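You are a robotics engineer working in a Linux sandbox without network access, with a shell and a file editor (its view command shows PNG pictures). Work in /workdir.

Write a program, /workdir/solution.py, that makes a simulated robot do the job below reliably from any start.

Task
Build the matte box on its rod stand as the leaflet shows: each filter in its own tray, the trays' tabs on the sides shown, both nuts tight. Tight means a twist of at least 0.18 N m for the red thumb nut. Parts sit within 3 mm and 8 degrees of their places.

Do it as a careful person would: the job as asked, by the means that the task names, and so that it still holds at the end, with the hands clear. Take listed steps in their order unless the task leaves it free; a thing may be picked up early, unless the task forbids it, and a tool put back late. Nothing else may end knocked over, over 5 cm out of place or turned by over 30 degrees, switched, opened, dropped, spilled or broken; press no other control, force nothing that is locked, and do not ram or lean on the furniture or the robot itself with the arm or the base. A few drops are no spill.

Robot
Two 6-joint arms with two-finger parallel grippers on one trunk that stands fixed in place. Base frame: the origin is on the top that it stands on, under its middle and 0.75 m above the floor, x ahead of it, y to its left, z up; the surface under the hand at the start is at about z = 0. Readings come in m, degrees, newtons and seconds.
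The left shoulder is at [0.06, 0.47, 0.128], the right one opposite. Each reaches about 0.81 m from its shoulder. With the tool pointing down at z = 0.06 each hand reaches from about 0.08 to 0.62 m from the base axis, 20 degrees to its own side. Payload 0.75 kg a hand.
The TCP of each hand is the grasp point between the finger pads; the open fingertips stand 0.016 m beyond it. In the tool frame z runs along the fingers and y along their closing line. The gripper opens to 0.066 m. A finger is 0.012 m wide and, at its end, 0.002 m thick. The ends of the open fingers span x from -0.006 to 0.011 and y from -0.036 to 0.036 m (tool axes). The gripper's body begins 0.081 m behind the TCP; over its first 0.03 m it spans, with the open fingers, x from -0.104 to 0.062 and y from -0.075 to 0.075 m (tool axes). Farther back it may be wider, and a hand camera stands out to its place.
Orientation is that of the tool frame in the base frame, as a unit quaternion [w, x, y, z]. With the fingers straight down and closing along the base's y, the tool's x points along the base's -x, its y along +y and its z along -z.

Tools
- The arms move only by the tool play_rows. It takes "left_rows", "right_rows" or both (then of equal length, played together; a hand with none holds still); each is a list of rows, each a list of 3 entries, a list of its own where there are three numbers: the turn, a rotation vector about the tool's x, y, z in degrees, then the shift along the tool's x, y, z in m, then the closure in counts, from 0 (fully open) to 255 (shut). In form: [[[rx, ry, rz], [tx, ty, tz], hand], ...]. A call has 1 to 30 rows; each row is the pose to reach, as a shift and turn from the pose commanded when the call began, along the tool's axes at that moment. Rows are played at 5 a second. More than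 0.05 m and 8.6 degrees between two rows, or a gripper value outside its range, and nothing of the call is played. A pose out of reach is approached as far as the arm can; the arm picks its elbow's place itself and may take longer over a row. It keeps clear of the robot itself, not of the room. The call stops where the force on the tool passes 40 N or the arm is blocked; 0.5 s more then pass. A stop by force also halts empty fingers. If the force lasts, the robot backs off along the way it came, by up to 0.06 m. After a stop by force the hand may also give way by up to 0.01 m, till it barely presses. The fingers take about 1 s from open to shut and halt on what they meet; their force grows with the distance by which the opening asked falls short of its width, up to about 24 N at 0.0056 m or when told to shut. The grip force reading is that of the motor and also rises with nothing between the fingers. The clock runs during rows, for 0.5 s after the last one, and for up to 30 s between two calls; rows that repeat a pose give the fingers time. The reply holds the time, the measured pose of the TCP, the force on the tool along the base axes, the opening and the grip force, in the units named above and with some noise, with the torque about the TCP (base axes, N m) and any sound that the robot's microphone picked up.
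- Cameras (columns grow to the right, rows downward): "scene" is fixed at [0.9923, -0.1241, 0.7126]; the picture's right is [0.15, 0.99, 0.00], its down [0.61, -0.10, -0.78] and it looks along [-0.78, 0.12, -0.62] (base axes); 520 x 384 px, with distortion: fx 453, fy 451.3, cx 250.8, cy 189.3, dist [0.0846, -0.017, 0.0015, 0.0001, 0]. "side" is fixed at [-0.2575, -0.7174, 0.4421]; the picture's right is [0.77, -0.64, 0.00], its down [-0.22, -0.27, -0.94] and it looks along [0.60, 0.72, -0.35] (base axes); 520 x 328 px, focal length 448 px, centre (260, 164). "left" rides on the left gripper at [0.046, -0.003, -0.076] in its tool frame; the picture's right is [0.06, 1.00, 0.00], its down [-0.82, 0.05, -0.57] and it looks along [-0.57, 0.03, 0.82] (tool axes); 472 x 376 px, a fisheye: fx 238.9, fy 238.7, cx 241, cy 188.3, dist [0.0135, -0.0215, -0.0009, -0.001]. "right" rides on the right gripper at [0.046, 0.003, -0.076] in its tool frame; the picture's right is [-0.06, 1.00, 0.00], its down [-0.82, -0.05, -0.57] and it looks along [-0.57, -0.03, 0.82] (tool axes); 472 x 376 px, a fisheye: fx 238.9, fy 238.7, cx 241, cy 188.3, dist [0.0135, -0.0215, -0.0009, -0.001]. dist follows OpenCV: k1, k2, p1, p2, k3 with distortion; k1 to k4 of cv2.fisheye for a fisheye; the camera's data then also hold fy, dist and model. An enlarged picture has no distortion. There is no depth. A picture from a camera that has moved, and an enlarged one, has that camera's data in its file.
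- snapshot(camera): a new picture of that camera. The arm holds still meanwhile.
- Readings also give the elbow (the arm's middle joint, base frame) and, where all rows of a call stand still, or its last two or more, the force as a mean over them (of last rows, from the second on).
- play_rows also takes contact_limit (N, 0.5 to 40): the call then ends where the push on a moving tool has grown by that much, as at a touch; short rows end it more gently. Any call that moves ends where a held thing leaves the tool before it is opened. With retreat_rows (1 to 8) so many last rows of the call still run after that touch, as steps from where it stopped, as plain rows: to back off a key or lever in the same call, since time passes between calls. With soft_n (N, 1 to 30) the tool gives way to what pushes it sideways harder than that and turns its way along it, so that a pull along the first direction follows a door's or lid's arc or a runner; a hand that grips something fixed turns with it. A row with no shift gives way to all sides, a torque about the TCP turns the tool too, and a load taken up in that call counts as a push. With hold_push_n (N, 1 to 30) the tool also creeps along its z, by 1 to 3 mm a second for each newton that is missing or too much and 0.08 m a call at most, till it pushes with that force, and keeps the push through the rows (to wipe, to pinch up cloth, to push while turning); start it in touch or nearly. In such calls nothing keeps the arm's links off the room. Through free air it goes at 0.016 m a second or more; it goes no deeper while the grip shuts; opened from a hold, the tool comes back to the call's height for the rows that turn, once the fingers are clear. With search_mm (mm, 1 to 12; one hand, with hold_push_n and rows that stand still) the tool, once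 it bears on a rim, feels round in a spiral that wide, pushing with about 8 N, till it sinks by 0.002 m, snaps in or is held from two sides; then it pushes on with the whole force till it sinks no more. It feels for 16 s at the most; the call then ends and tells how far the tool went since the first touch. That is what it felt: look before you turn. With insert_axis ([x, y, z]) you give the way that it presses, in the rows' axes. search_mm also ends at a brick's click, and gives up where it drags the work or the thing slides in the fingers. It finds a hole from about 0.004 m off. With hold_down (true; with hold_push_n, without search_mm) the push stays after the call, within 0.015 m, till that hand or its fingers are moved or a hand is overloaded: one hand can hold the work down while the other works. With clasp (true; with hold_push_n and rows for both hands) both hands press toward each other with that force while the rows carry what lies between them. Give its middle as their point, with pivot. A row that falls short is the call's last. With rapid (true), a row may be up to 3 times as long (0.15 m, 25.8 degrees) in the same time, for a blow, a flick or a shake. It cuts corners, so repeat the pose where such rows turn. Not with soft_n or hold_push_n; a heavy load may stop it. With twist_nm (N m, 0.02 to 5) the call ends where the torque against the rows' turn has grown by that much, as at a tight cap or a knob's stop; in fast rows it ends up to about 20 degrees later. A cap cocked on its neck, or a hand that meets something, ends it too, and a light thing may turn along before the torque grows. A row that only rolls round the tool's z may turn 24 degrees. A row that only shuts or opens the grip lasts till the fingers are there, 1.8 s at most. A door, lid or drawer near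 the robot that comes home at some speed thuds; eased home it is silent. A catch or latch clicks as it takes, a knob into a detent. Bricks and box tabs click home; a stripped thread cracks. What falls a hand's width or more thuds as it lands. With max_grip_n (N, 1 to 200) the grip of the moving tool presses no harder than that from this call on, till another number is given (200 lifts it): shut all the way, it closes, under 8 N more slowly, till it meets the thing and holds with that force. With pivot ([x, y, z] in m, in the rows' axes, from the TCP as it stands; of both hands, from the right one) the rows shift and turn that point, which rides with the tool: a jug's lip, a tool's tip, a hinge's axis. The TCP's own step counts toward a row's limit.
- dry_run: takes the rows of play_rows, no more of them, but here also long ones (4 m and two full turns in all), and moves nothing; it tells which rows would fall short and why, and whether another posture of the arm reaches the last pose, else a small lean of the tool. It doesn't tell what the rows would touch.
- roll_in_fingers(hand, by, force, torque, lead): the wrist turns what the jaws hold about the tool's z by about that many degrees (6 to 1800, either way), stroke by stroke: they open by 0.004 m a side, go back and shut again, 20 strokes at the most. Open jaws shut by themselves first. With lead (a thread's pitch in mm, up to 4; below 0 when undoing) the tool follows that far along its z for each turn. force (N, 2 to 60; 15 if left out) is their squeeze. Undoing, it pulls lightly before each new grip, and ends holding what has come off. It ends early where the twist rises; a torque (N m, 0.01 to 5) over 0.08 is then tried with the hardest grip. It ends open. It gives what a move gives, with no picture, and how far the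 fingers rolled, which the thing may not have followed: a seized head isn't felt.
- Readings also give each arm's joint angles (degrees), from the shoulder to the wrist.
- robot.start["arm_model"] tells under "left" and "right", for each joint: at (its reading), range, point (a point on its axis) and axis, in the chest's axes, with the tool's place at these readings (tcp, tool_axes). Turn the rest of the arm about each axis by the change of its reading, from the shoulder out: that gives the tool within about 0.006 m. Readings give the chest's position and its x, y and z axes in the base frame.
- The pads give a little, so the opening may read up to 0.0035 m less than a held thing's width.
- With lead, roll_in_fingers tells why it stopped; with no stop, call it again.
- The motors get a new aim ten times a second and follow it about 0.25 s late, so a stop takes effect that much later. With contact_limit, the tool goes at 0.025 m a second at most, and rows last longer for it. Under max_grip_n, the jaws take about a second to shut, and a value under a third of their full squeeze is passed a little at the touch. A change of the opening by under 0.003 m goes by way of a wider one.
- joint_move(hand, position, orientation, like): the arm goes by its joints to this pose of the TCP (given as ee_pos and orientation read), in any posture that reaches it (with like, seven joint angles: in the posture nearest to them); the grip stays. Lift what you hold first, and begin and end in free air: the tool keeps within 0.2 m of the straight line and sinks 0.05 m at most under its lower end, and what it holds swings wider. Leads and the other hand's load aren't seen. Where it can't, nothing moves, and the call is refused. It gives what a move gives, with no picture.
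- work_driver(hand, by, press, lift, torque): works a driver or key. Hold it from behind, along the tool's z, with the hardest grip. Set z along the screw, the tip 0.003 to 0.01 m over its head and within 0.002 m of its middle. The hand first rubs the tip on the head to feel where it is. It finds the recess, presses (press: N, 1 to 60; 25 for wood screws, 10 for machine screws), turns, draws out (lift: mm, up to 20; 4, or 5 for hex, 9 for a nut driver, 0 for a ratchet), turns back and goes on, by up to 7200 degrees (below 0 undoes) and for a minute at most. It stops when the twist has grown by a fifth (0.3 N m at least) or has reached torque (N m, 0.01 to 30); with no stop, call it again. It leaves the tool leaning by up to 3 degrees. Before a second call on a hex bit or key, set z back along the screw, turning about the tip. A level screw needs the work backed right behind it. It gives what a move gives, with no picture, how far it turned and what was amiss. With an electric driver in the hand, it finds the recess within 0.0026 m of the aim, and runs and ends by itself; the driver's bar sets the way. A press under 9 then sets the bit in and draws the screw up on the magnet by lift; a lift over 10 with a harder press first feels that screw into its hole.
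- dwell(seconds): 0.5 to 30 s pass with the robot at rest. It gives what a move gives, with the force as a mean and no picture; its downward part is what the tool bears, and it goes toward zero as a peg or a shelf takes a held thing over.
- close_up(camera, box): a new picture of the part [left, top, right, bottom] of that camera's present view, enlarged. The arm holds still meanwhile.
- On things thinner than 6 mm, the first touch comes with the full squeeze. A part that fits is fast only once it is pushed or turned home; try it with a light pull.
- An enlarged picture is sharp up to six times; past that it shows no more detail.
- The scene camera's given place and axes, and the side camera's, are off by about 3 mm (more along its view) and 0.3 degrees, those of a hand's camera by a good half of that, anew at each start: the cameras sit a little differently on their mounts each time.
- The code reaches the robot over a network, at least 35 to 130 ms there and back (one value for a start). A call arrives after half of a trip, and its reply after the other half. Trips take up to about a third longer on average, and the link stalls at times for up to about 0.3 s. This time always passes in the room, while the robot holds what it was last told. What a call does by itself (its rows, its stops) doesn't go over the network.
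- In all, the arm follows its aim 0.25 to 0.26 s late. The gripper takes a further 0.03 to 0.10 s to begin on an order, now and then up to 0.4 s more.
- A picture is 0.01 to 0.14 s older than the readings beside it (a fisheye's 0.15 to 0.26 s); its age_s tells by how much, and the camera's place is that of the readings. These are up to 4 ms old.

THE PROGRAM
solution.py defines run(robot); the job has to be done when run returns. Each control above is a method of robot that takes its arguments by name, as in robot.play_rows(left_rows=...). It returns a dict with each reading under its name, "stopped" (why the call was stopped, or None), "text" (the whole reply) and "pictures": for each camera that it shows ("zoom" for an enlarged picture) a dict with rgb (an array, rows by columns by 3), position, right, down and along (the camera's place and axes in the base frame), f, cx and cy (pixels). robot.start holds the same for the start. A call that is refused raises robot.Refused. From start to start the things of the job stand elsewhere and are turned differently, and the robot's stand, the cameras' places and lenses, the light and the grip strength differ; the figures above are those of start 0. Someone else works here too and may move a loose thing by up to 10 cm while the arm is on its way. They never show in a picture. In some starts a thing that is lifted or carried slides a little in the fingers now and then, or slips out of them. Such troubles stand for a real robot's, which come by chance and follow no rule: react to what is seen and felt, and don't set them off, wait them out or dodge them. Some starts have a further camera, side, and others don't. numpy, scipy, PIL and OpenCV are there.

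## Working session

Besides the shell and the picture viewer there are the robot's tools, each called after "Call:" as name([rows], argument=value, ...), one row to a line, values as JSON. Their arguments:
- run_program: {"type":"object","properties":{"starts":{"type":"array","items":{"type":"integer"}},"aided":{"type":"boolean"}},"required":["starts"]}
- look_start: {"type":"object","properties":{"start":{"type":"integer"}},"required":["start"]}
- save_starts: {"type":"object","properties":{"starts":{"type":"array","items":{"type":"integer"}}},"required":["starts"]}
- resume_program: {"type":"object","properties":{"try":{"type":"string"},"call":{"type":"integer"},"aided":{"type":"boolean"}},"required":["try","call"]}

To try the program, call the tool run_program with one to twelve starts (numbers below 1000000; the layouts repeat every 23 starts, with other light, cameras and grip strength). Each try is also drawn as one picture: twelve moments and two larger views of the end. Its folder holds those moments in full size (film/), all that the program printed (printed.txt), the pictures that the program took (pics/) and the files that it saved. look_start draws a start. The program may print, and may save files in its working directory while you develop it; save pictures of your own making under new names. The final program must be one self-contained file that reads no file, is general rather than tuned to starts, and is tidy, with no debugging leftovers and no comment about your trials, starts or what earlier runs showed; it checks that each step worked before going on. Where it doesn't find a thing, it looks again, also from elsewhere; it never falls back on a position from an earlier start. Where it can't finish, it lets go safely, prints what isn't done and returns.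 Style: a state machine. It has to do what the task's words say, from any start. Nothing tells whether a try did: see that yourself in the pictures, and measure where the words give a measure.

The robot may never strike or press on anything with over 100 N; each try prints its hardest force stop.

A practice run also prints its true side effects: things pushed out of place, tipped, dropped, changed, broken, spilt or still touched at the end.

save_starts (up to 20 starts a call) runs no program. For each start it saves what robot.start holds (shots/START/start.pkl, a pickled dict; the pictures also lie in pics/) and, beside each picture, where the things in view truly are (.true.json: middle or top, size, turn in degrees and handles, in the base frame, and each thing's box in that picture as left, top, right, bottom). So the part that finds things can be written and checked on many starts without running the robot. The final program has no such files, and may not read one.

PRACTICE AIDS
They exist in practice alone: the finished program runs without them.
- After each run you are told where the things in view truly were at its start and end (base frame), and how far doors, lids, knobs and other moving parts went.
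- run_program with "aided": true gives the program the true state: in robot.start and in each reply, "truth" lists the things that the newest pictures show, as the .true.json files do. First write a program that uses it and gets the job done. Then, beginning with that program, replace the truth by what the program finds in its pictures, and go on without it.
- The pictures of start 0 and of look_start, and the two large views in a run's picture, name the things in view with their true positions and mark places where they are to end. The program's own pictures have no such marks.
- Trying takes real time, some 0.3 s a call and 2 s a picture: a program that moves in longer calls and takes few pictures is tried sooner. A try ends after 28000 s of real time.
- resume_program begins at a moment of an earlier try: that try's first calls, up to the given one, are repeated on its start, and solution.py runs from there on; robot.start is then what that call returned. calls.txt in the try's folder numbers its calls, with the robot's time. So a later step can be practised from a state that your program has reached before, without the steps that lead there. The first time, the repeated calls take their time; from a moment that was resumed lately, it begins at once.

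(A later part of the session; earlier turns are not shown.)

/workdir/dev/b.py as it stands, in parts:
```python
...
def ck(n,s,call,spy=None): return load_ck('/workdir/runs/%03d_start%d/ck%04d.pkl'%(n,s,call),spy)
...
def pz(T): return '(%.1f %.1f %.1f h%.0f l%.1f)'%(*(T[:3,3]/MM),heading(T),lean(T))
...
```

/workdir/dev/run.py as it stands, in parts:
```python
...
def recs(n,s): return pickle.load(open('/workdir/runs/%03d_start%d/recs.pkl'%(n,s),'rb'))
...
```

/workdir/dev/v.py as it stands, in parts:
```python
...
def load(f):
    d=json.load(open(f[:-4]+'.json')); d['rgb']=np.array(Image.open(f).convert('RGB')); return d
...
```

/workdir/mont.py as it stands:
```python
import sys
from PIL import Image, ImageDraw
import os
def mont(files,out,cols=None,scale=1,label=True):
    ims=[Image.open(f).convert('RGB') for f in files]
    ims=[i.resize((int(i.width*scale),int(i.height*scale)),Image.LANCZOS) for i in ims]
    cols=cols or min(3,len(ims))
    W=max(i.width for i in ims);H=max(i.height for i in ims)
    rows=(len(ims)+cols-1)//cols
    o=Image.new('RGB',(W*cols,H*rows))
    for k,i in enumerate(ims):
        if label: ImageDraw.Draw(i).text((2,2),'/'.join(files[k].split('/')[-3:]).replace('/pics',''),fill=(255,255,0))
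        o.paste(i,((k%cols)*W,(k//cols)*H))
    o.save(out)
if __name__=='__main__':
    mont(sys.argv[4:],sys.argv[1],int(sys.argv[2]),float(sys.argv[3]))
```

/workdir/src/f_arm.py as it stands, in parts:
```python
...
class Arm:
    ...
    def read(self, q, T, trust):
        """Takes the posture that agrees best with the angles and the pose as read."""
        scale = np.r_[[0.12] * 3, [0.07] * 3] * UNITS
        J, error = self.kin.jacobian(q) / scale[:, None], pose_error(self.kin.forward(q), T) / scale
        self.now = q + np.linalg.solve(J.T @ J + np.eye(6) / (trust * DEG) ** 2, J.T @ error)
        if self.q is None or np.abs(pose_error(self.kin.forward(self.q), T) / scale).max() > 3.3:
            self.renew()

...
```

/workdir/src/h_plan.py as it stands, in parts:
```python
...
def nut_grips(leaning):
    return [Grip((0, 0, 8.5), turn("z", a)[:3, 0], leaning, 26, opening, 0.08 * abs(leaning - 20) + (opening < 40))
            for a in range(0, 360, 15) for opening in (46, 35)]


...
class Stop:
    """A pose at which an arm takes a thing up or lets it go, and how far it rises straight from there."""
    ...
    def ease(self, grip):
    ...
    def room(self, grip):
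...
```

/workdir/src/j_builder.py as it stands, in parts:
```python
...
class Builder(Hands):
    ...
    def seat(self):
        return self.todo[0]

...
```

```bash
cd /workdir; grep -E "^==|leg|SETBACK|found" runs/031_start11/log.txt | cut -c1-140 | tail -22; cat > dev/t1.py <<'E'
exec(open('/workdir/dev/b.py').read())
w=ck(31,11,314); W=w
nut=w.seat.thing
print(nut.name,pz(nut.T),'axis',nut.T[:3,2].round(2),'pole',w.left.base[:3,3].round(3),[T[:3,3].round(3) for s,T in w.trunk])
for t in w.things: print(t.name,pz(t.T),end='; ')
print()
for arm in w.arms:
    st=Stop(w,arm,nut,nut.T)
    for a in (25,35,45,55,65,75,90,105,120,135,150):
        for s in (1,-1):
            g=nut_grips(s*a)
            e=[st.ease(x) for x in g]
            r=[(round(st.room(x)/MM,1),round(ee)) for x,ee in zip(g,e) if ee>2]
            print(arm.name,s*a,len(r),sorted(r)[-2:],end=' | ')
        print()
E
python3 dev/t1.py
```

```text
== RECOVER housing #27 t 72 real 146 cpu 37
== SURVEY housing #27 t 72 real 146 cpu 37
   found second nut 1.0 (-270.1 -30.9 -11.0 h0 l0.0) TRUE-BELIEF [ 0.1 -2.1  6. ] yaw 78.0 tilt 90
== PLAN housing #31 t 81 real 155 cpu 38
   leg housing rest left lean 48 merit 11.2 goal (-110.0 -29.0 40.0 h-180 l0.0) 
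== TAKE housing #34 t 84 real 163 cpu 41
== REST housing #43 t 106 real 186 cpu 43
== PLAN housing #51 t 122 real 211 cpu 47
   leg housing fit right lean 0 merit 15.0 goal (-110.0 13.0 40.0 h-90 l0.0) 
== TAKE housing #51 t 122 real 243 cpu 72
== FIT housing #62 t 175 real 281 cpu 74
== CHECK housing #84 t 219 real 347 cpu 84
== PLAN first nut #89 t 219 real 360 cpu 88
   leg first nut fit right lean 0 merit 13.4 goal (-82.0 45.0 53.0 h-0 l0.0) 
== TAKE first nut #89 t 219 real 410 cpu 113
== FIT first nut #100 t 271 real 447 cpu 115
== CHECK first nut #135 t 349 real 578 cpu 143
== SCREW first nut #139 t 349 real 591 cpu 147
== PLAN second nut #314 t 754 real 1127 cpu 159
   SETBACK #314 PLAN no grip suits the second nut
== RECOVER second nut #314 t 754 real 1135 cpu 166
    if self.leg is None or not self.leg.thing.holder:
second nut (-263.5 -33.6 2.0 h173 l89.6) axis [-0.98  0.2   0.01] pole [-0.407  0.073 -0.008] [array([-0.352,  0.544,  0.119]), array([-0.34 , -0.396,  0.121]), array([-0.407,  0.073, -0.008])]
board (0.0 0.0 0.0 h0 l0.0); rod stand (-110.0 -5.0 0.0 h-90 l0.0); leaflet (0.0 0.0 0.0 h0 l0.0); blue tray (-160.0 150.0 0.0 h-90 l0.0); yellow tray (-160.0 208.0 0.0 h90 l0.0); orange filter (-160.0 262.0 0.0 h-90 l0.0); grey filter (-160.0 312.0 0.0 h-90 l0.0); housing (-107.3 13.7 40.3 h-90 l0.3); hood (-234.0 -247.5 0.0 h40 l0.0); flag (51.7 -345.9 -18.9 h-74 l36.7); first nut (-80.3 45.7 46.9 h0 l0.2); second nut (-263.5 -33.6 2.0 h173 l89.6); rack (-160.0 150.0 0.0 h-90 l0.0); rack (-160.0 208.0 0.0 h90 l0.0); rack (-160.0 262.0 0.0 h-90 l0.0); rack (-160.0 312.0 0.0 h-90 l0.0); flag holder (10.0 -235.2 0.0 h-90 l0.0); flag rest (10.0 -295.4 0.0 h-90 l0.0); 
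left 25 20 [(-64.5, 9), (-64.5, 9)] | left -25 18 [(-66.5, 18), (-66.5, 18)] | 
left 35 20 [(-57.7, 11), (-57.7, 11)] | left -35 18 [(-56.5, 19), (-56.5, 19)] | 
left 45 20 [(-58.5, 20), (-58.5, 20)] | left -45 18 [(-52.8, 25), (-52.8, 25)] | 
left 55 18 [(-45.8, 6), (-45.8, 6)] | left -55 16 [(-51.5, 5), (-51.5, 5)] | 
left 65 10 [(-59.1, 3), (-59.1, 3)] | left -65 8 [(np.float64(-27.7), 9), (np.float64(-27.7), 9)] | 
left 75 14 [(-36.2, 15), (-36.2, 15)] | left -75 14 [(-11.9, 5), (-11.9, 5)] | 
left 90 16 [(-16.1, 11), (-16.1, 11)] | left -90 16 [(np.float64(-6.8), 9), (-4.8, 9)] | 
left 105 12 [(-4.5, 17), (-4.5, 17)] | left -105 14 [(-13.4, 28), (-13.4, 28)] | 
left 120 10 [(-11.8, 13), (-11.8, 13)] | left -120 12 [(-23.9, 19), (-23.9, 19)] | 
left 135 8 [(-28.1, 10), (-28.1, 10)] | left -135 10 [(np.float64(-24.5), 11), (np.float64(-24.5), 11)] | 
left 150 0 [] | left -150 0 [] | 
right 25 34 [(np.float64(-48.2), 35), (np.float64(-48.2), 35)] | right -25 32 [(np.float64(-21.5), 2), (np.float64(-21.5), 2)] | 
right 35 30 [(-30.1, 41), (-30.1, 41)] | right -35 28 [(-28.5, 4), (-28.5, 4)] | 
right 45 26 [(-12.1, 44), (-12.1, 44)] | right -45 24 [(-12.4, 7), (-12.4, 7)] | 
right 55 24 [(np.float64(-5.9), 33), (np.float64(-2.4), 33)] | right -55 22 [(np.float64(-1.6), 12), (np.float64(0.7), 12)] | 
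right 65 24 [(np.float64(-1.1), 23), (np.float64(1.2), 23)] | right -65 22 [(2.3, 34), (2.3, 34)] | 
right 75 22 [(np.float64(-0.5), 11), (np.float64(1.8), 11)] | right -75 20 [(4.3, 27), (np.float64(4.9), 27)] | 
right 90 10 [(3.5, 23), (3.9, 23)] | right -90 10 [(3.6, 23), (3.9, 23)] | 
right 105 20 [(3.3, 27), (4.4, 27)] | right -105 22 [(1.3, 27), (1.3, 27)] | 
right 120 22 [(-2.2, 11), (-2.2, 11)] | right -120 24 [(-6.3, 26), (-6.3, 26)] | 
right 135 26 [(-8.4, 5), (-8.4, 5)] | right -135 26 [(np.float64(-9.7), 43), (np.float64(-9.7), 43)] | 
right 150 28 [(np.float64(-16.8), 6), (np.float64(-16.8), 6)] | right -150 30 [(np.float64(-33.7), 35), (np.float64(-33.7), 35)] | 
```

```bash
cd /workdir; ls runs/031_start11/film; python3 mont.py view/a.png 2 1.0 runs/031_start11/film/*$(ls runs/031_start11/film | tail -1 | cut -c1-2)* shots/11/pics/000_scene.png 2>&1 | tail -1
```

```text
00_0s.png
01_23s.png
02_65s.png
03_92s.png
04_119s.png
05_186s.png
06_251s.png
07_314s.png
08_391s.png
09_493s.png
10_613s.png
11_756s.png
```

```bash
cd /workdir; grep -h METER runs/031_start*/log.txt | cut -c1-175 | head -8; cat > dev/t_jump.py <<'E'
import sys,glob,pickle,numpy as np
for f in sorted(sum([glob.glob('/workdir/runs/%03d_start*/recs.pkl'%n) for n in eval(sys.argv[1])],[])):
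    try: r=pickle.load(open(f,'rb'))
    except Exception as e: print(f,'unreadable'); continue
    last={}; out=[]; hands=[]
    for k,(name,kw,rep) in enumerate([('start',{},r['start'])]+r['calls']):
        if 'left_ee_pos' in rep: hands.append((k,np.array([rep['left_ee_pos'],rep['right_ee_pos']])))
        T=rep.get('truth') or []
        names=[t['name'] for t in T]
        for t in T:
            n=t['name']; c=np.array(t.get('centre',t.get('top',[0,0,0])),float)
            if n=='red thumb nut':
                olds=last.setdefault(n,[]); 
                if names.count(n)==2 and len(olds)<2: olds.append((k,c)); continue
                if len(olds)<2: continue
                j=int(np.argmin([np.linalg.norm(c-o[1]) for o in olds])); k0,c0=olds[j]; olds[j]=(k,c)
            else:
                k0,c0=last.get(n,(k,c)); last[n]=(k,c)
            d=np.linalg.norm(c-c0)
            near=min([np.linalg.norm(h-c0,axis=1).min() for kk,h in hands if k0-1<=kk<=k] or [9])
            if d>0.006 and near>0.105: out.append('%s #%d-%d d%.0f near%.0f'%(n,k0,k,d*1000,near*1000))
    print(f.split('/')[3],out[:8])
E
python3 dev/t_jump.py "[21,25,26,27,29,30,31]"
```

```text
METER 1 0.17 FIRED stopped in row 3 (left hand): the torque grew by the amount asked; the commanded pose is now the measured one reading -0.23 TRUE-BELIEF [-0.1 -0.1 -1. ] yaw
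METER 1 0.21 FIRED stopped in row 3 (left hand): the torque grew by the amount asked; the commanded pose is now the measured one reading -0.20 TRUE-BELIEF [-0.1 -0.1 -1. ] yaw
METER 1 0.25 free reading 0.32 TRUE-BELIEF [-0.1 -0.1 -1. ] yaw -179.0 tilt 0
METER -1 0.14 FIRED stopped in row 3 (left hand): the torque grew by the amount asked; the commanded pose is now the measured one reading 0.31 TRUE-BELIEF [-0.1 -0.1 -1. ] yaw
METER -1 0.18 FIRED stopped in row 3 (left hand): the torque grew by the amount asked; the commanded pose is now the measured one reading 0.41 TRUE-BELIEF [-0.1 -0.1 -1. ] yaw
METER -1 0.22 FIRED stopped in row 3 (left hand): the torque grew by the amount asked; the commanded pose is now the measured one reading 0.14 TRUE-BELIEF [-0.1 -0.1 -1. ] yaw
METER -1 0.26 FIRED stopped in row 4 (left hand): the torque grew by the amount asked; the commanded pose is now the measured one reading 0.11 TRUE-BELIEF [-0.1 -0.1 -1. ] yaw
METER 1 0.17 FIRED stopped in row 3 (right hand): the torque grew by the amount asked; the commanded pose is now the measured one reading -0.17 TRUE-BELIEF [-0.1 -0.3 -0.6] ya
021_start23 []
021_start24 []
021_start25 []
021_start26 []
025_start0 []
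025_start17 []
025_start18 []
025_start5 []
026_start0 []
026_start12 ['red thumb nut #59-59 d64 near9000', 'red thumb nut #66-66 d58 near346', 'red thumb nut #66-67 d58 near295', 'red thumb nut #67-67 d58 near9000', 'red thumb nut #67-68 d58 near295', 'red thumb nut #68-68 d58 near345', 'red thumb nut #68-69 d58 near295', 'red thumb nut #69-69 d58 near345']
026_start4 ['red thumb nut #109-110 d96 near108', 'red thumb nut #110-111 d96 near108', 'red thumb nut #111-112 d96 near108', 'red thumb nut #112-113 d96 near108', 'red thumb nut #113-114 d96 near108', 'red thumb nut #114-114 d96 near9000', 'red thumb nut #114-115 d96 near9000', 'red thumb nut #115-115 d96 near9000']
026_start7 ['red thumb nut #72-72 d101 near113', 'red thumb nut #73-73 d101 near112', 'red thumb nut #74-74 d101 near112', 'red thumb nut #75-75 d101 near113', 'red thumb nut #76-76 d101 near113', 'red thumb nut #77-77 d101 near9000', 'red thumb nut #77-78 d101 near9000', 'red thumb nut #78-78 d101 near9000']
027_start0 ['red thumb nut #62-62 d66 near9000', 'red thumb nut #70-70 d59 near226', 'red thumb nut #70-71 d59 near225', 'red thumb nut #71-71 d59 near226', 'red thumb nut #71-72 d59 near225', 'red thumb nut #72-72 d59 near9000', 'red thumb nut #72-73 d59 near225', 'red thumb nut #73-73 d59 near226']
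027_start14 []
027_start22 []
027_start8 []
029_start0 ['red thumb nut #63-63 d65 near9000', 'red thumb nut #71-71 d59 near224', 'red thumb nut #71-72 d59 near225', 'red thumb nut #72-72 d59 near228', 'red thumb nut #72-73 d59 near226', 'red thumb nut #73-73 d59 near9000', 'red thumb nut #73-74 d59 near227', 'red thumb nut #74-74 d59 near228']
029_start12 []
029_start22 ['red thumb nut #95-95 d315 near330', 'red thumb nut #96-96 d315 near330', 'red thumb nut #97-97 d315 near230', 'red thumb nut #98-98 d315 near230', 'red thumb nut #99-99 d315 near9000', 'red thumb nut #99-100 d315 near9000', 'red thumb nut #100-100 d315 near9000', 'red thumb nut #100-101 d315 near9000']
029_start5 []
030_start0 []
030_start17 []
030_start18 []
030_start5 []
031_start11 []
031_start14 ['red thumb nut #352-352 d191 near202', 'red thumb nut #356-356 d74 near9000', 'red thumb nut #356-357 d74 near9000', 'red thumb nut #357-357 d74 near9000', 'red thumb nut #357-358 d74 near9000', 'red thumb nut #358-358 d74 near9000', 'red thumb nut #362-362 d59 near9000', 'red thumb nut #362-363 d59 near9000']
031_start5 ['red thumb nut #95-95 d130 near132', 'red thumb nut #96-96 d130 near136', 'red thumb nut #97-97 d130 near136', 'red thumb nut #98-98 d130 near136', 'red thumb nut #99-99 d130 near9000', 'red thumb nut #99-100 d130 near9000', 'red thumb nut #100-100 d130 near9000', 'red thumb nut #100-101 d130 near9000']
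031_start8 ['red thumb nut #377-377 d63 near9000', 'red thumb nut #377-378 d63 near9000', 'red thumb nut #378-378 d63 near9000', 'red thumb nut #378-379 d63 near9000', 'red thumb nut #379-379 d63 near9000', 'red thumb nut #383-383 d57 near9000', 'red thumb nut #383-384 d57 near9000', 'red thumb nut #384-384 d57 near9000']
```

```bash
cd /workdir; grep -H "SETBACK" runs/0{26,27,29,30,31}*/log.txt | sed 's/runs.//; s/.log.txt: */ /' | grep -v "isn't tight" | cut -c1-110; for f in runs/0{26,27,29,30,31}*/log.txt; do grep "^==" $f | awk -v f=$f 'p=="TAKE" && $2=="PLAN"{print f,$0} {p=$2}'; done; grep -B6 -m1 "SETBACK" runs/031_start11/log.txt | cut -c1-200
```

```text
026_start0 SETBACK #51 TAKE the first nut isn't where it was
026_start0 SETBACK #149 FIT the first nut didn't enter its guides
026_start0 SETBACK #194 FIT the first nut didn't enter its guides
026_start0 SETBACK #239 FIT the first nut didn't enter its guides
026_start0 SETBACK #283 FIT the first nut didn't enter its guides
026_start12 SETBACK #74 FIT the housing slipped out of the fingers
026_start12 SETBACK #761 FIT the orange filter didn't enter its guides
026_start12 SETBACK #823 FIT the orange filter didn't enter its guides
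026_start12 SETBACK #895 FIT the orange filter didn't enter its guides
026_start12 SETBACK #977 FIT the orange filter didn't enter its guides
026_start4 SETBACK #132 SCREW the right arm found no way
026_start4 SETBACK #695 CHECK the grey filter doesn't sit in its place
026_start4 SETBACK #707 TAKE the fingers missed the grey filter
026_start4 SETBACK #718 TAKE the fingers missed the grey filter
026_start4 SETBACK #729 TAKE the fingers missed the grey filter
026_start7 SETBACK #275 TAKE the fingers missed the second nut
026_start7 SETBACK #577 CHECK the grey filter doesn't sit in its place
026_start7 SETBACK #594 TAKE the fingers missed the grey filter
026_start7 SETBACK #605 TAKE the fingers missed the grey filter
026_start7 SETBACK #616 TAKE the fingers missed the grey filter
027_start0 SETBACK #309 SCREW the fingers didn't get round the nut
027_start0 SETBACK #315 SCREW the fingers didn't get round the nut
027_start22 SETBACK #93 TAKE the fingers missed the first nut
027_start22 SETBACK #102 TAKE the fingers missed the first nut
027_start22 SETBACK #110 TAKE the fingers missed the first nut
027_start22 SETBACK #112 TAKE the right arm found no way
029_start0 SETBACK #271 SCREW turning the nut was stopped
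029_start0 SETBACK #510 TAKE the fingers missed the blue tray
029_start0 SETBACK #586 FIT the grey filter slipped out of the fingers
029_start0 SETBACK #614 PLAN no grip suits the grey filter
029_start0 SETBACK #614 PLAN no grip suits the grey filter
029_start0 SETBACK #614 PLAN no grip suits the grey filter
029_start0 SETBACK #614 PLAN no grip suits the grey filter
029_start22 SETBACK #696 FIT the flag slipped out of the fingers
029_start22 SETBACK #736 SURVEY not all parts were found
029_start22 SETBACK #766 TAKE the flag isn't where it was
029_start22 SETBACK #802 SURVEY not all parts were found
029_start22 SETBACK #839 SURVEY not all parts were found
029_start5 SETBACK #30 TAKE the housing slipped out of the fingers
031_start11 SETBACK #27 PLAN the second nut isn't where it was
031_start11 SETBACK #314 PLAN no grip suits the second nut
031_start5 SETBACK #188 FIT the first nut didn't enter its guides
031_start5 SETBACK #1118 TAKE the fingers missed the yellow tray
runs/026_start7/log.txt == PLAN grey filter #581 t 1282 real 1766 cpu 179
runs/026_start7/log.txt == PLAN grey filter #584 t 1291 real 1777 cpu 182
   found flag 0.74 (51.7 -345.9 -18.5 h-74 l36.7) TRUE-BELIEF [ 0.8  0.5 -2.7] yaw -74.0 tilt 36
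   found first nut 1.0 (-50.9 -185.2 0.0 h0 l0.0) TRUE-BELIEF [-0.1  2.2 -0. ] yaw 34.0 tilt 0
   found second nut 1.0 (-274.8 -31.7 -11.0 h0 l0.0) TRUE-BELIEF [ 4.8 -1.3  6. ] yaw 78.0 tilt 90
== PLAN housing #21 t 46 real 118 cpu 32
   nut #24 pic 8 (-53.2 -183.8 0.0 h-173 l0.0) 1.82/0 1.81/0 1.80/0 1.80/0 1.80/0 1.47/58 1.44/55 flip 1.37 TRUE-BELIEF [ 2.2  0.8 -0. ] yaw 34.0 tilt 0
   nut #27 pic 9 (-264.5 -31.5 -2.8 h-170 l49.2) 1.18/49 1.13/74 1.08/22 1.04/94 1.02/89 1.00/27 1.00/58 flip 0.72 TRUE-BELIEF [-0.5  0.2  0.2] yaw 78.0 tilt 90
   SETBACK #27 PLAN the second nut isn't where it was
```

```bash
cd /workdir; grep -n -B4 -A8 "SETBACK #51" runs/026_start0/log.txt | cut -c1-210; grep -E "found" runs/026_start0/log.txt | cut -c1-130 | head; cat > dev/t1.py <<'E'
import pickle,numpy as np
for n,s in ((26,0),(31,14),(31,8),(31,5),(31,11),(29,0),(29,12),(29,5),(29,22),(26,4),(26,7),(26,12)):
    r=pickle.load(open('/workdir/runs/%03d_start%d/recs.pkl'%(n,s),'rb'))
    first={}; out=[]
    closed=False; seen=set()
    for k,(name,kw,rep) in enumerate([('start',{},r['start'])]+r['calls']):
        for t in rep.get('truth') or []:
            nme=t['name']; c=np.array(t.get('centre',[0,0,0]),float)
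            if 'nut' in nme: continue
            c0=first.setdefault(nme,c)
            if np.linalg.norm(c-c0)>0.0035 and nme not in seen:
                seen.add(nme); out.append('%s#%d d%.0f dz%.0f'%(nme.split()[-1],k,1000*np.linalg.norm((c-c0)[:2]),1000*(c-c0)[2]))
    print(n,s,out)
E
python3 dev/t1.py
```

```text
28-== PLAN housing #47 t 116 real 166 cpu 41
29-   leg first nut rest right lean 15 merit 14.6 goal (-18.0 80.0 0.0 h-120 l0.0) 
30-== TAKE housing #47 t 116 real 188 cpu 61
31-   measure first nut #51 pics 15-16 r0.72/318 merit 0.35>0.14 moved [-12.2  -0.6   3.7  -0.2   2.    0.3] sd 0.51 2.28  TRUE-BELIEF [46.3 60.9 -3.7] yaw -68.0 tilt 0
32:   SETBACK #51 TAKE the first nut isn't where it was
33-== RECOVER housing #51 t 148 real 211 cpu 63
34-== SURVEY housing #51 t 148 real 211 cpu 63
35-   scan #53 right pic 17 (0.71, 292)
36-   scan #56 left pic 18 (0.71, 435)
37-   found first nut 1.0 (12.7 40.5 0.0 h0 l0.0) TRUE-BELIEF [ 0.3  0.5 -0. ] yaw -68.0 tilt 0
38-== PLAN housing #56 t 163 real 223 cpu 65
39-   nut #59 pic 19 (12.6 45.1 0.0 h5 l0.0) 1.81/1 1.81/1 1.81/1 1.81/1 1.79/1 1.49/90 1.48/83 flip 1.40 TRUE-BELIEF [ 0.4 -4.1 -0. ] yaw -68.0 tilt 0
40-   leg housing fit right lean 0 merit 15.0 goal (-110.0 13.0 40.0 h-90 l0.0) 
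   found housing 0.73 (82.3 347.5 -2.9 h-93 l0.7) TRUE-BELIEF [-3.7  2.1  2.9] yaw -92.0 tilt 0
   found hood 0.83 (-250.0 -270.4 1.0 h-105 l0.9) TRUE-BELIEF [ 0.1  1.1 -1. ] yaw -105.0 tilt 0
   found flag 0.86 (10.0 -271.9 -1.6 h-90 l0.3) TRUE-BELIEF [-0.1 -0.1  1.6] yaw -90.0 tilt 0
   found first nut 1.0 (-22.6 -21.5 0.0 h0 l0.0) TRUE-BELIEF [ 2.6 -0.5 -0. ] yaw -67.0 tilt 0
   found second nut 1.0 (-240.2 39.5 0.0 h0 l0.0) TRUE-BELIEF [ 4.2 -2.5 -0. ] yaw 107.0 tilt 0
   found first nut 1.0 (12.7 40.5 0.0 h0 l0.0) TRUE-BELIEF [ 0.3  0.5 -0. ] yaw -68.0 tilt 0
26 0 ['housing#39 d2 dz31']
31 14 ['housing#38 d1 dz31', 'tray#521 d0 dz32', 'filter#565 d2 dz36', 'tray#634 d1 dz31', 'filter#679 d3 dz35', 'hood#745 d1 dz38', 'flag#783 d1 dz33']
31 8 ['housing#37 d1 dz28', 'tray#675 d1 dz31', 'filter#719 d2 dz36', 'tray#785 d1 dz32', 'filter#831 d1 dz35', 'hood#919 d1 dz36', 'flag#958 d1 dz33']
31 5 ['housing#36 d1 dz33', 'tray#998 d2 dz30', 'filter#1055 d1 dz14', 'tray#1129 d1 dz37', 'filter#1178 d2 dz35', 'hood#1242 d1 dz36', 'flag#1298 d2 dz35']
31 11 ['housing#43 d1 dz33']
29 0 ['housing#39 d2 dz31', 'tray#522 d3 dz32', 'filter#566 d1 dz36']
29 12 ['housing#32 d2 dz30', 'tray#95 d1 dz32', 'filter#139 d1 dz35', 'tray#214 d2 dz39', 'filter#262 d2 dz36', 'hood#328 d1 dz36', 'flag#368 d1 dz37']
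29 5 ['housing#44 d4 dz0', 'tray#108 d2 dz30', 'filter#162 d1 dz35', 'tray#224 d1 dz38', 'filter#272 d1 dz36', 'hood#337 d1 dz36', 'flag#376 d1 dz35']
29 22 ['housing#38 d4 dz31', 'tray#399 d1 dz31', 'filter#443 d0 dz35', 'tray#508 d1 dz38', 'filter#593 d2 dz36', 'hood#655 d1 dz37', 'flag#694 d1 dz36']
26 4 ['housing#39 d1 dz31', 'tray#578 d0 dz32', 'filter#617 d3 dz36']
26 7 ['housing#37 d1 dz34', 'flag#444 d3 dz-2', 'tray#487 d1 dz38', 'filter#526 d2 dz35']
26 12 ['housing#38 d1 dz32', 'tray#529 d2 dz34', 'filter#569 d2 dz35', 'tray#627 d1 dz38', 'filter#673 d2 dz36', 'stand#700 d4 dz4']
```

```bash
cd /workdir; for s in 5 14 8 11; do echo "-- $s"; grep -E "nut height|  stroke|  tighten|== SCREW| swing" runs/031_start$s/log.txt | awk '/ swing/{printf "\n[%s %d] ",$3,$5-$6} /  stroke/{n++} /  tighten/{m++; if(m<=0)printf "(%s)",$5} /nut height/{printf "%s>%s ", (n+0)"s"(m+0)"w", $4; n=0;m=0}'; echo; done; grep -E "  stroke|  tighten" runs/031_start14/log.txt | sed -n '1,3p;18,40p' | cut -c1-175
```

```text
-- 5

[left 80] 0s0w>6.8 16s0w>3.0 9s0w>1.2 20s32w>1.0 
[left 75] 0s0w>0.7 2s24w>1.0 
[left 80] 0s0w>0.7 10s24w>0.8 
[left 75] 0s0w>1.1 0s14w>0.9 
[left 80] 0s0w>7.2 16s0w>3.4 11s0w>0.8 2s7w>1.3 
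-- 14

[right 65] 0s0w>6.9 20s0w>3.2 13s0w>0.6 2s13w>1.4 
[left 80] 0s0w>6.6 16s0w>3.0 9s0w>1.1 4s9w>3.8 
[left 80] 0s0w>1.4 0s6w>1.9 
-- 8

[right 70] 0s0w>6.9 19s0w>3.4 13s0w>0.4 0s21w>0.7 
[left 80] 0s0w>7.1 16s0w>3.4 11s0w>0.7 16s24w>1.1 
[left 80] 0s0w>1.1 0s13w>1.3 
-- 11

[left 80] 0s0w>6.7 16s0w>3.1 10s0w>1.0 2s13w>0.9 
   stroke #151 6.76 [-0.49 -0.81 -1.12  0.12  0.14  0.42] 318.2
   stroke #152 6.58 [ 0.09 -0.11 -0.93  0.08  0.06  0.06] 323.5
   stroke #153 6.4 [ 0.36  0.17 -0.28  0.1   0.11  0.22] 329.0
   stroke #168 3.69 [ 0.23 -0.37  0.37  0.06  0.1   0.1 ] 410.6
   stroke #169 3.51 [ 0.34 -0.69 -0.87 -0.19 -0.03  0.09] 416.1
   stroke #170 3.33 [ 0.78  0.39  0.22 -0.11  0.16 -0.13] 421.9
   stroke #173 3.0 [ 0.93  0.07 -0.17  0.2   0.12  0.03] 430.3
   stroke #174 2.82 [-0.27  0.   -1.12  0.09  0.2  -0.22] 435.9
   stroke #175 2.64 [-0.5   0.01  0.05 -0.11 -0.14  0.23] 441.1
   stroke #176 2.46 [-0.37 -0.2   0.15  0.03 -0.08 -0.42] 446.9
   stroke #177 2.27 [ 0.32 -0.08  0.4   0.25  0.01  0.08] 452.3
   stroke #178 2.09 [-0.19 -0.05 -0.03  0.1   0.05 -0.07] 457.5
   stroke #179 1.91 [ 0.51  0.38  0.38 -0.08 -0.03  0.37] 463.0
   stroke #180 1.73 [-0.06 -0.66  0.12 -0.01  0.14 -0.09] 468.2
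   stroke #181 1.55 [-0.26  0.43 -0.53  0.02  0.02  0.08] 473.9
   stroke #182 1.37 [ 0.04  0.07  0.02  0.13 -0.07  0.06] 479.3
   stroke #183 1.19 [ 0.14  0.09 -0.05 -0.21 -0.11  0.08] 484.7
   stroke #184 1.01 [-0.4  -0.01 -0.3  -0.02  0.01  0.06] 489.9
   stroke #185 0.83 [ 0.03 -0.21  0.43 -0.11  0.23  0.14] 495.6
   tighten #190 135.5 twist 0.07 push 3.2 w 0.02 23.0 nut in tool [ 0.28 -0.1   4.42] TRUE-BELIEF [-0.1 -0.3 -0.6] yaw 45.0 tilt 0
   stroke #194 0.44 [ 0.3   0.01  0.42 -0.06  0.04  0.17] 513.0
   stroke #195 0.26 [ 0.37 -0.44 -0.22  0.03  0.07 -0.16] 518.5
   tighten #198 135.5 twist 0.23 push 3.7 w 0.02 23.0 nut in tool [-0.36 -0.04  5.03] TRUE-BELIEF [-0.1 -0.3 -0.6] yaw -103.0 tilt 0
   tighten #203 135.5 twist 0.43 push -1.6 w 0.02 23.1 nut in tool [ 0.54 -0.01 -0.64] TRUE-BELIEF [-0.1 -0.3 -0.6] yaw -115.0 tilt 0
   tighten #208 135.5 twist 0.34 push 2.0 w 0.02 23.1 nut in tool [-0.09 -0.01  0.38] TRUE-BELIEF [-0.1 -0.3 -0.6] yaw -115.0 tilt 0
   tighten #213 135.5 twist 0.31 push 4.2 w 0.02 23.0 nut in tool [0.02 0.07 0.17] TRUE-BELIEF [-0.1 -0.3 -0.6] yaw -116.0 tilt 0
```

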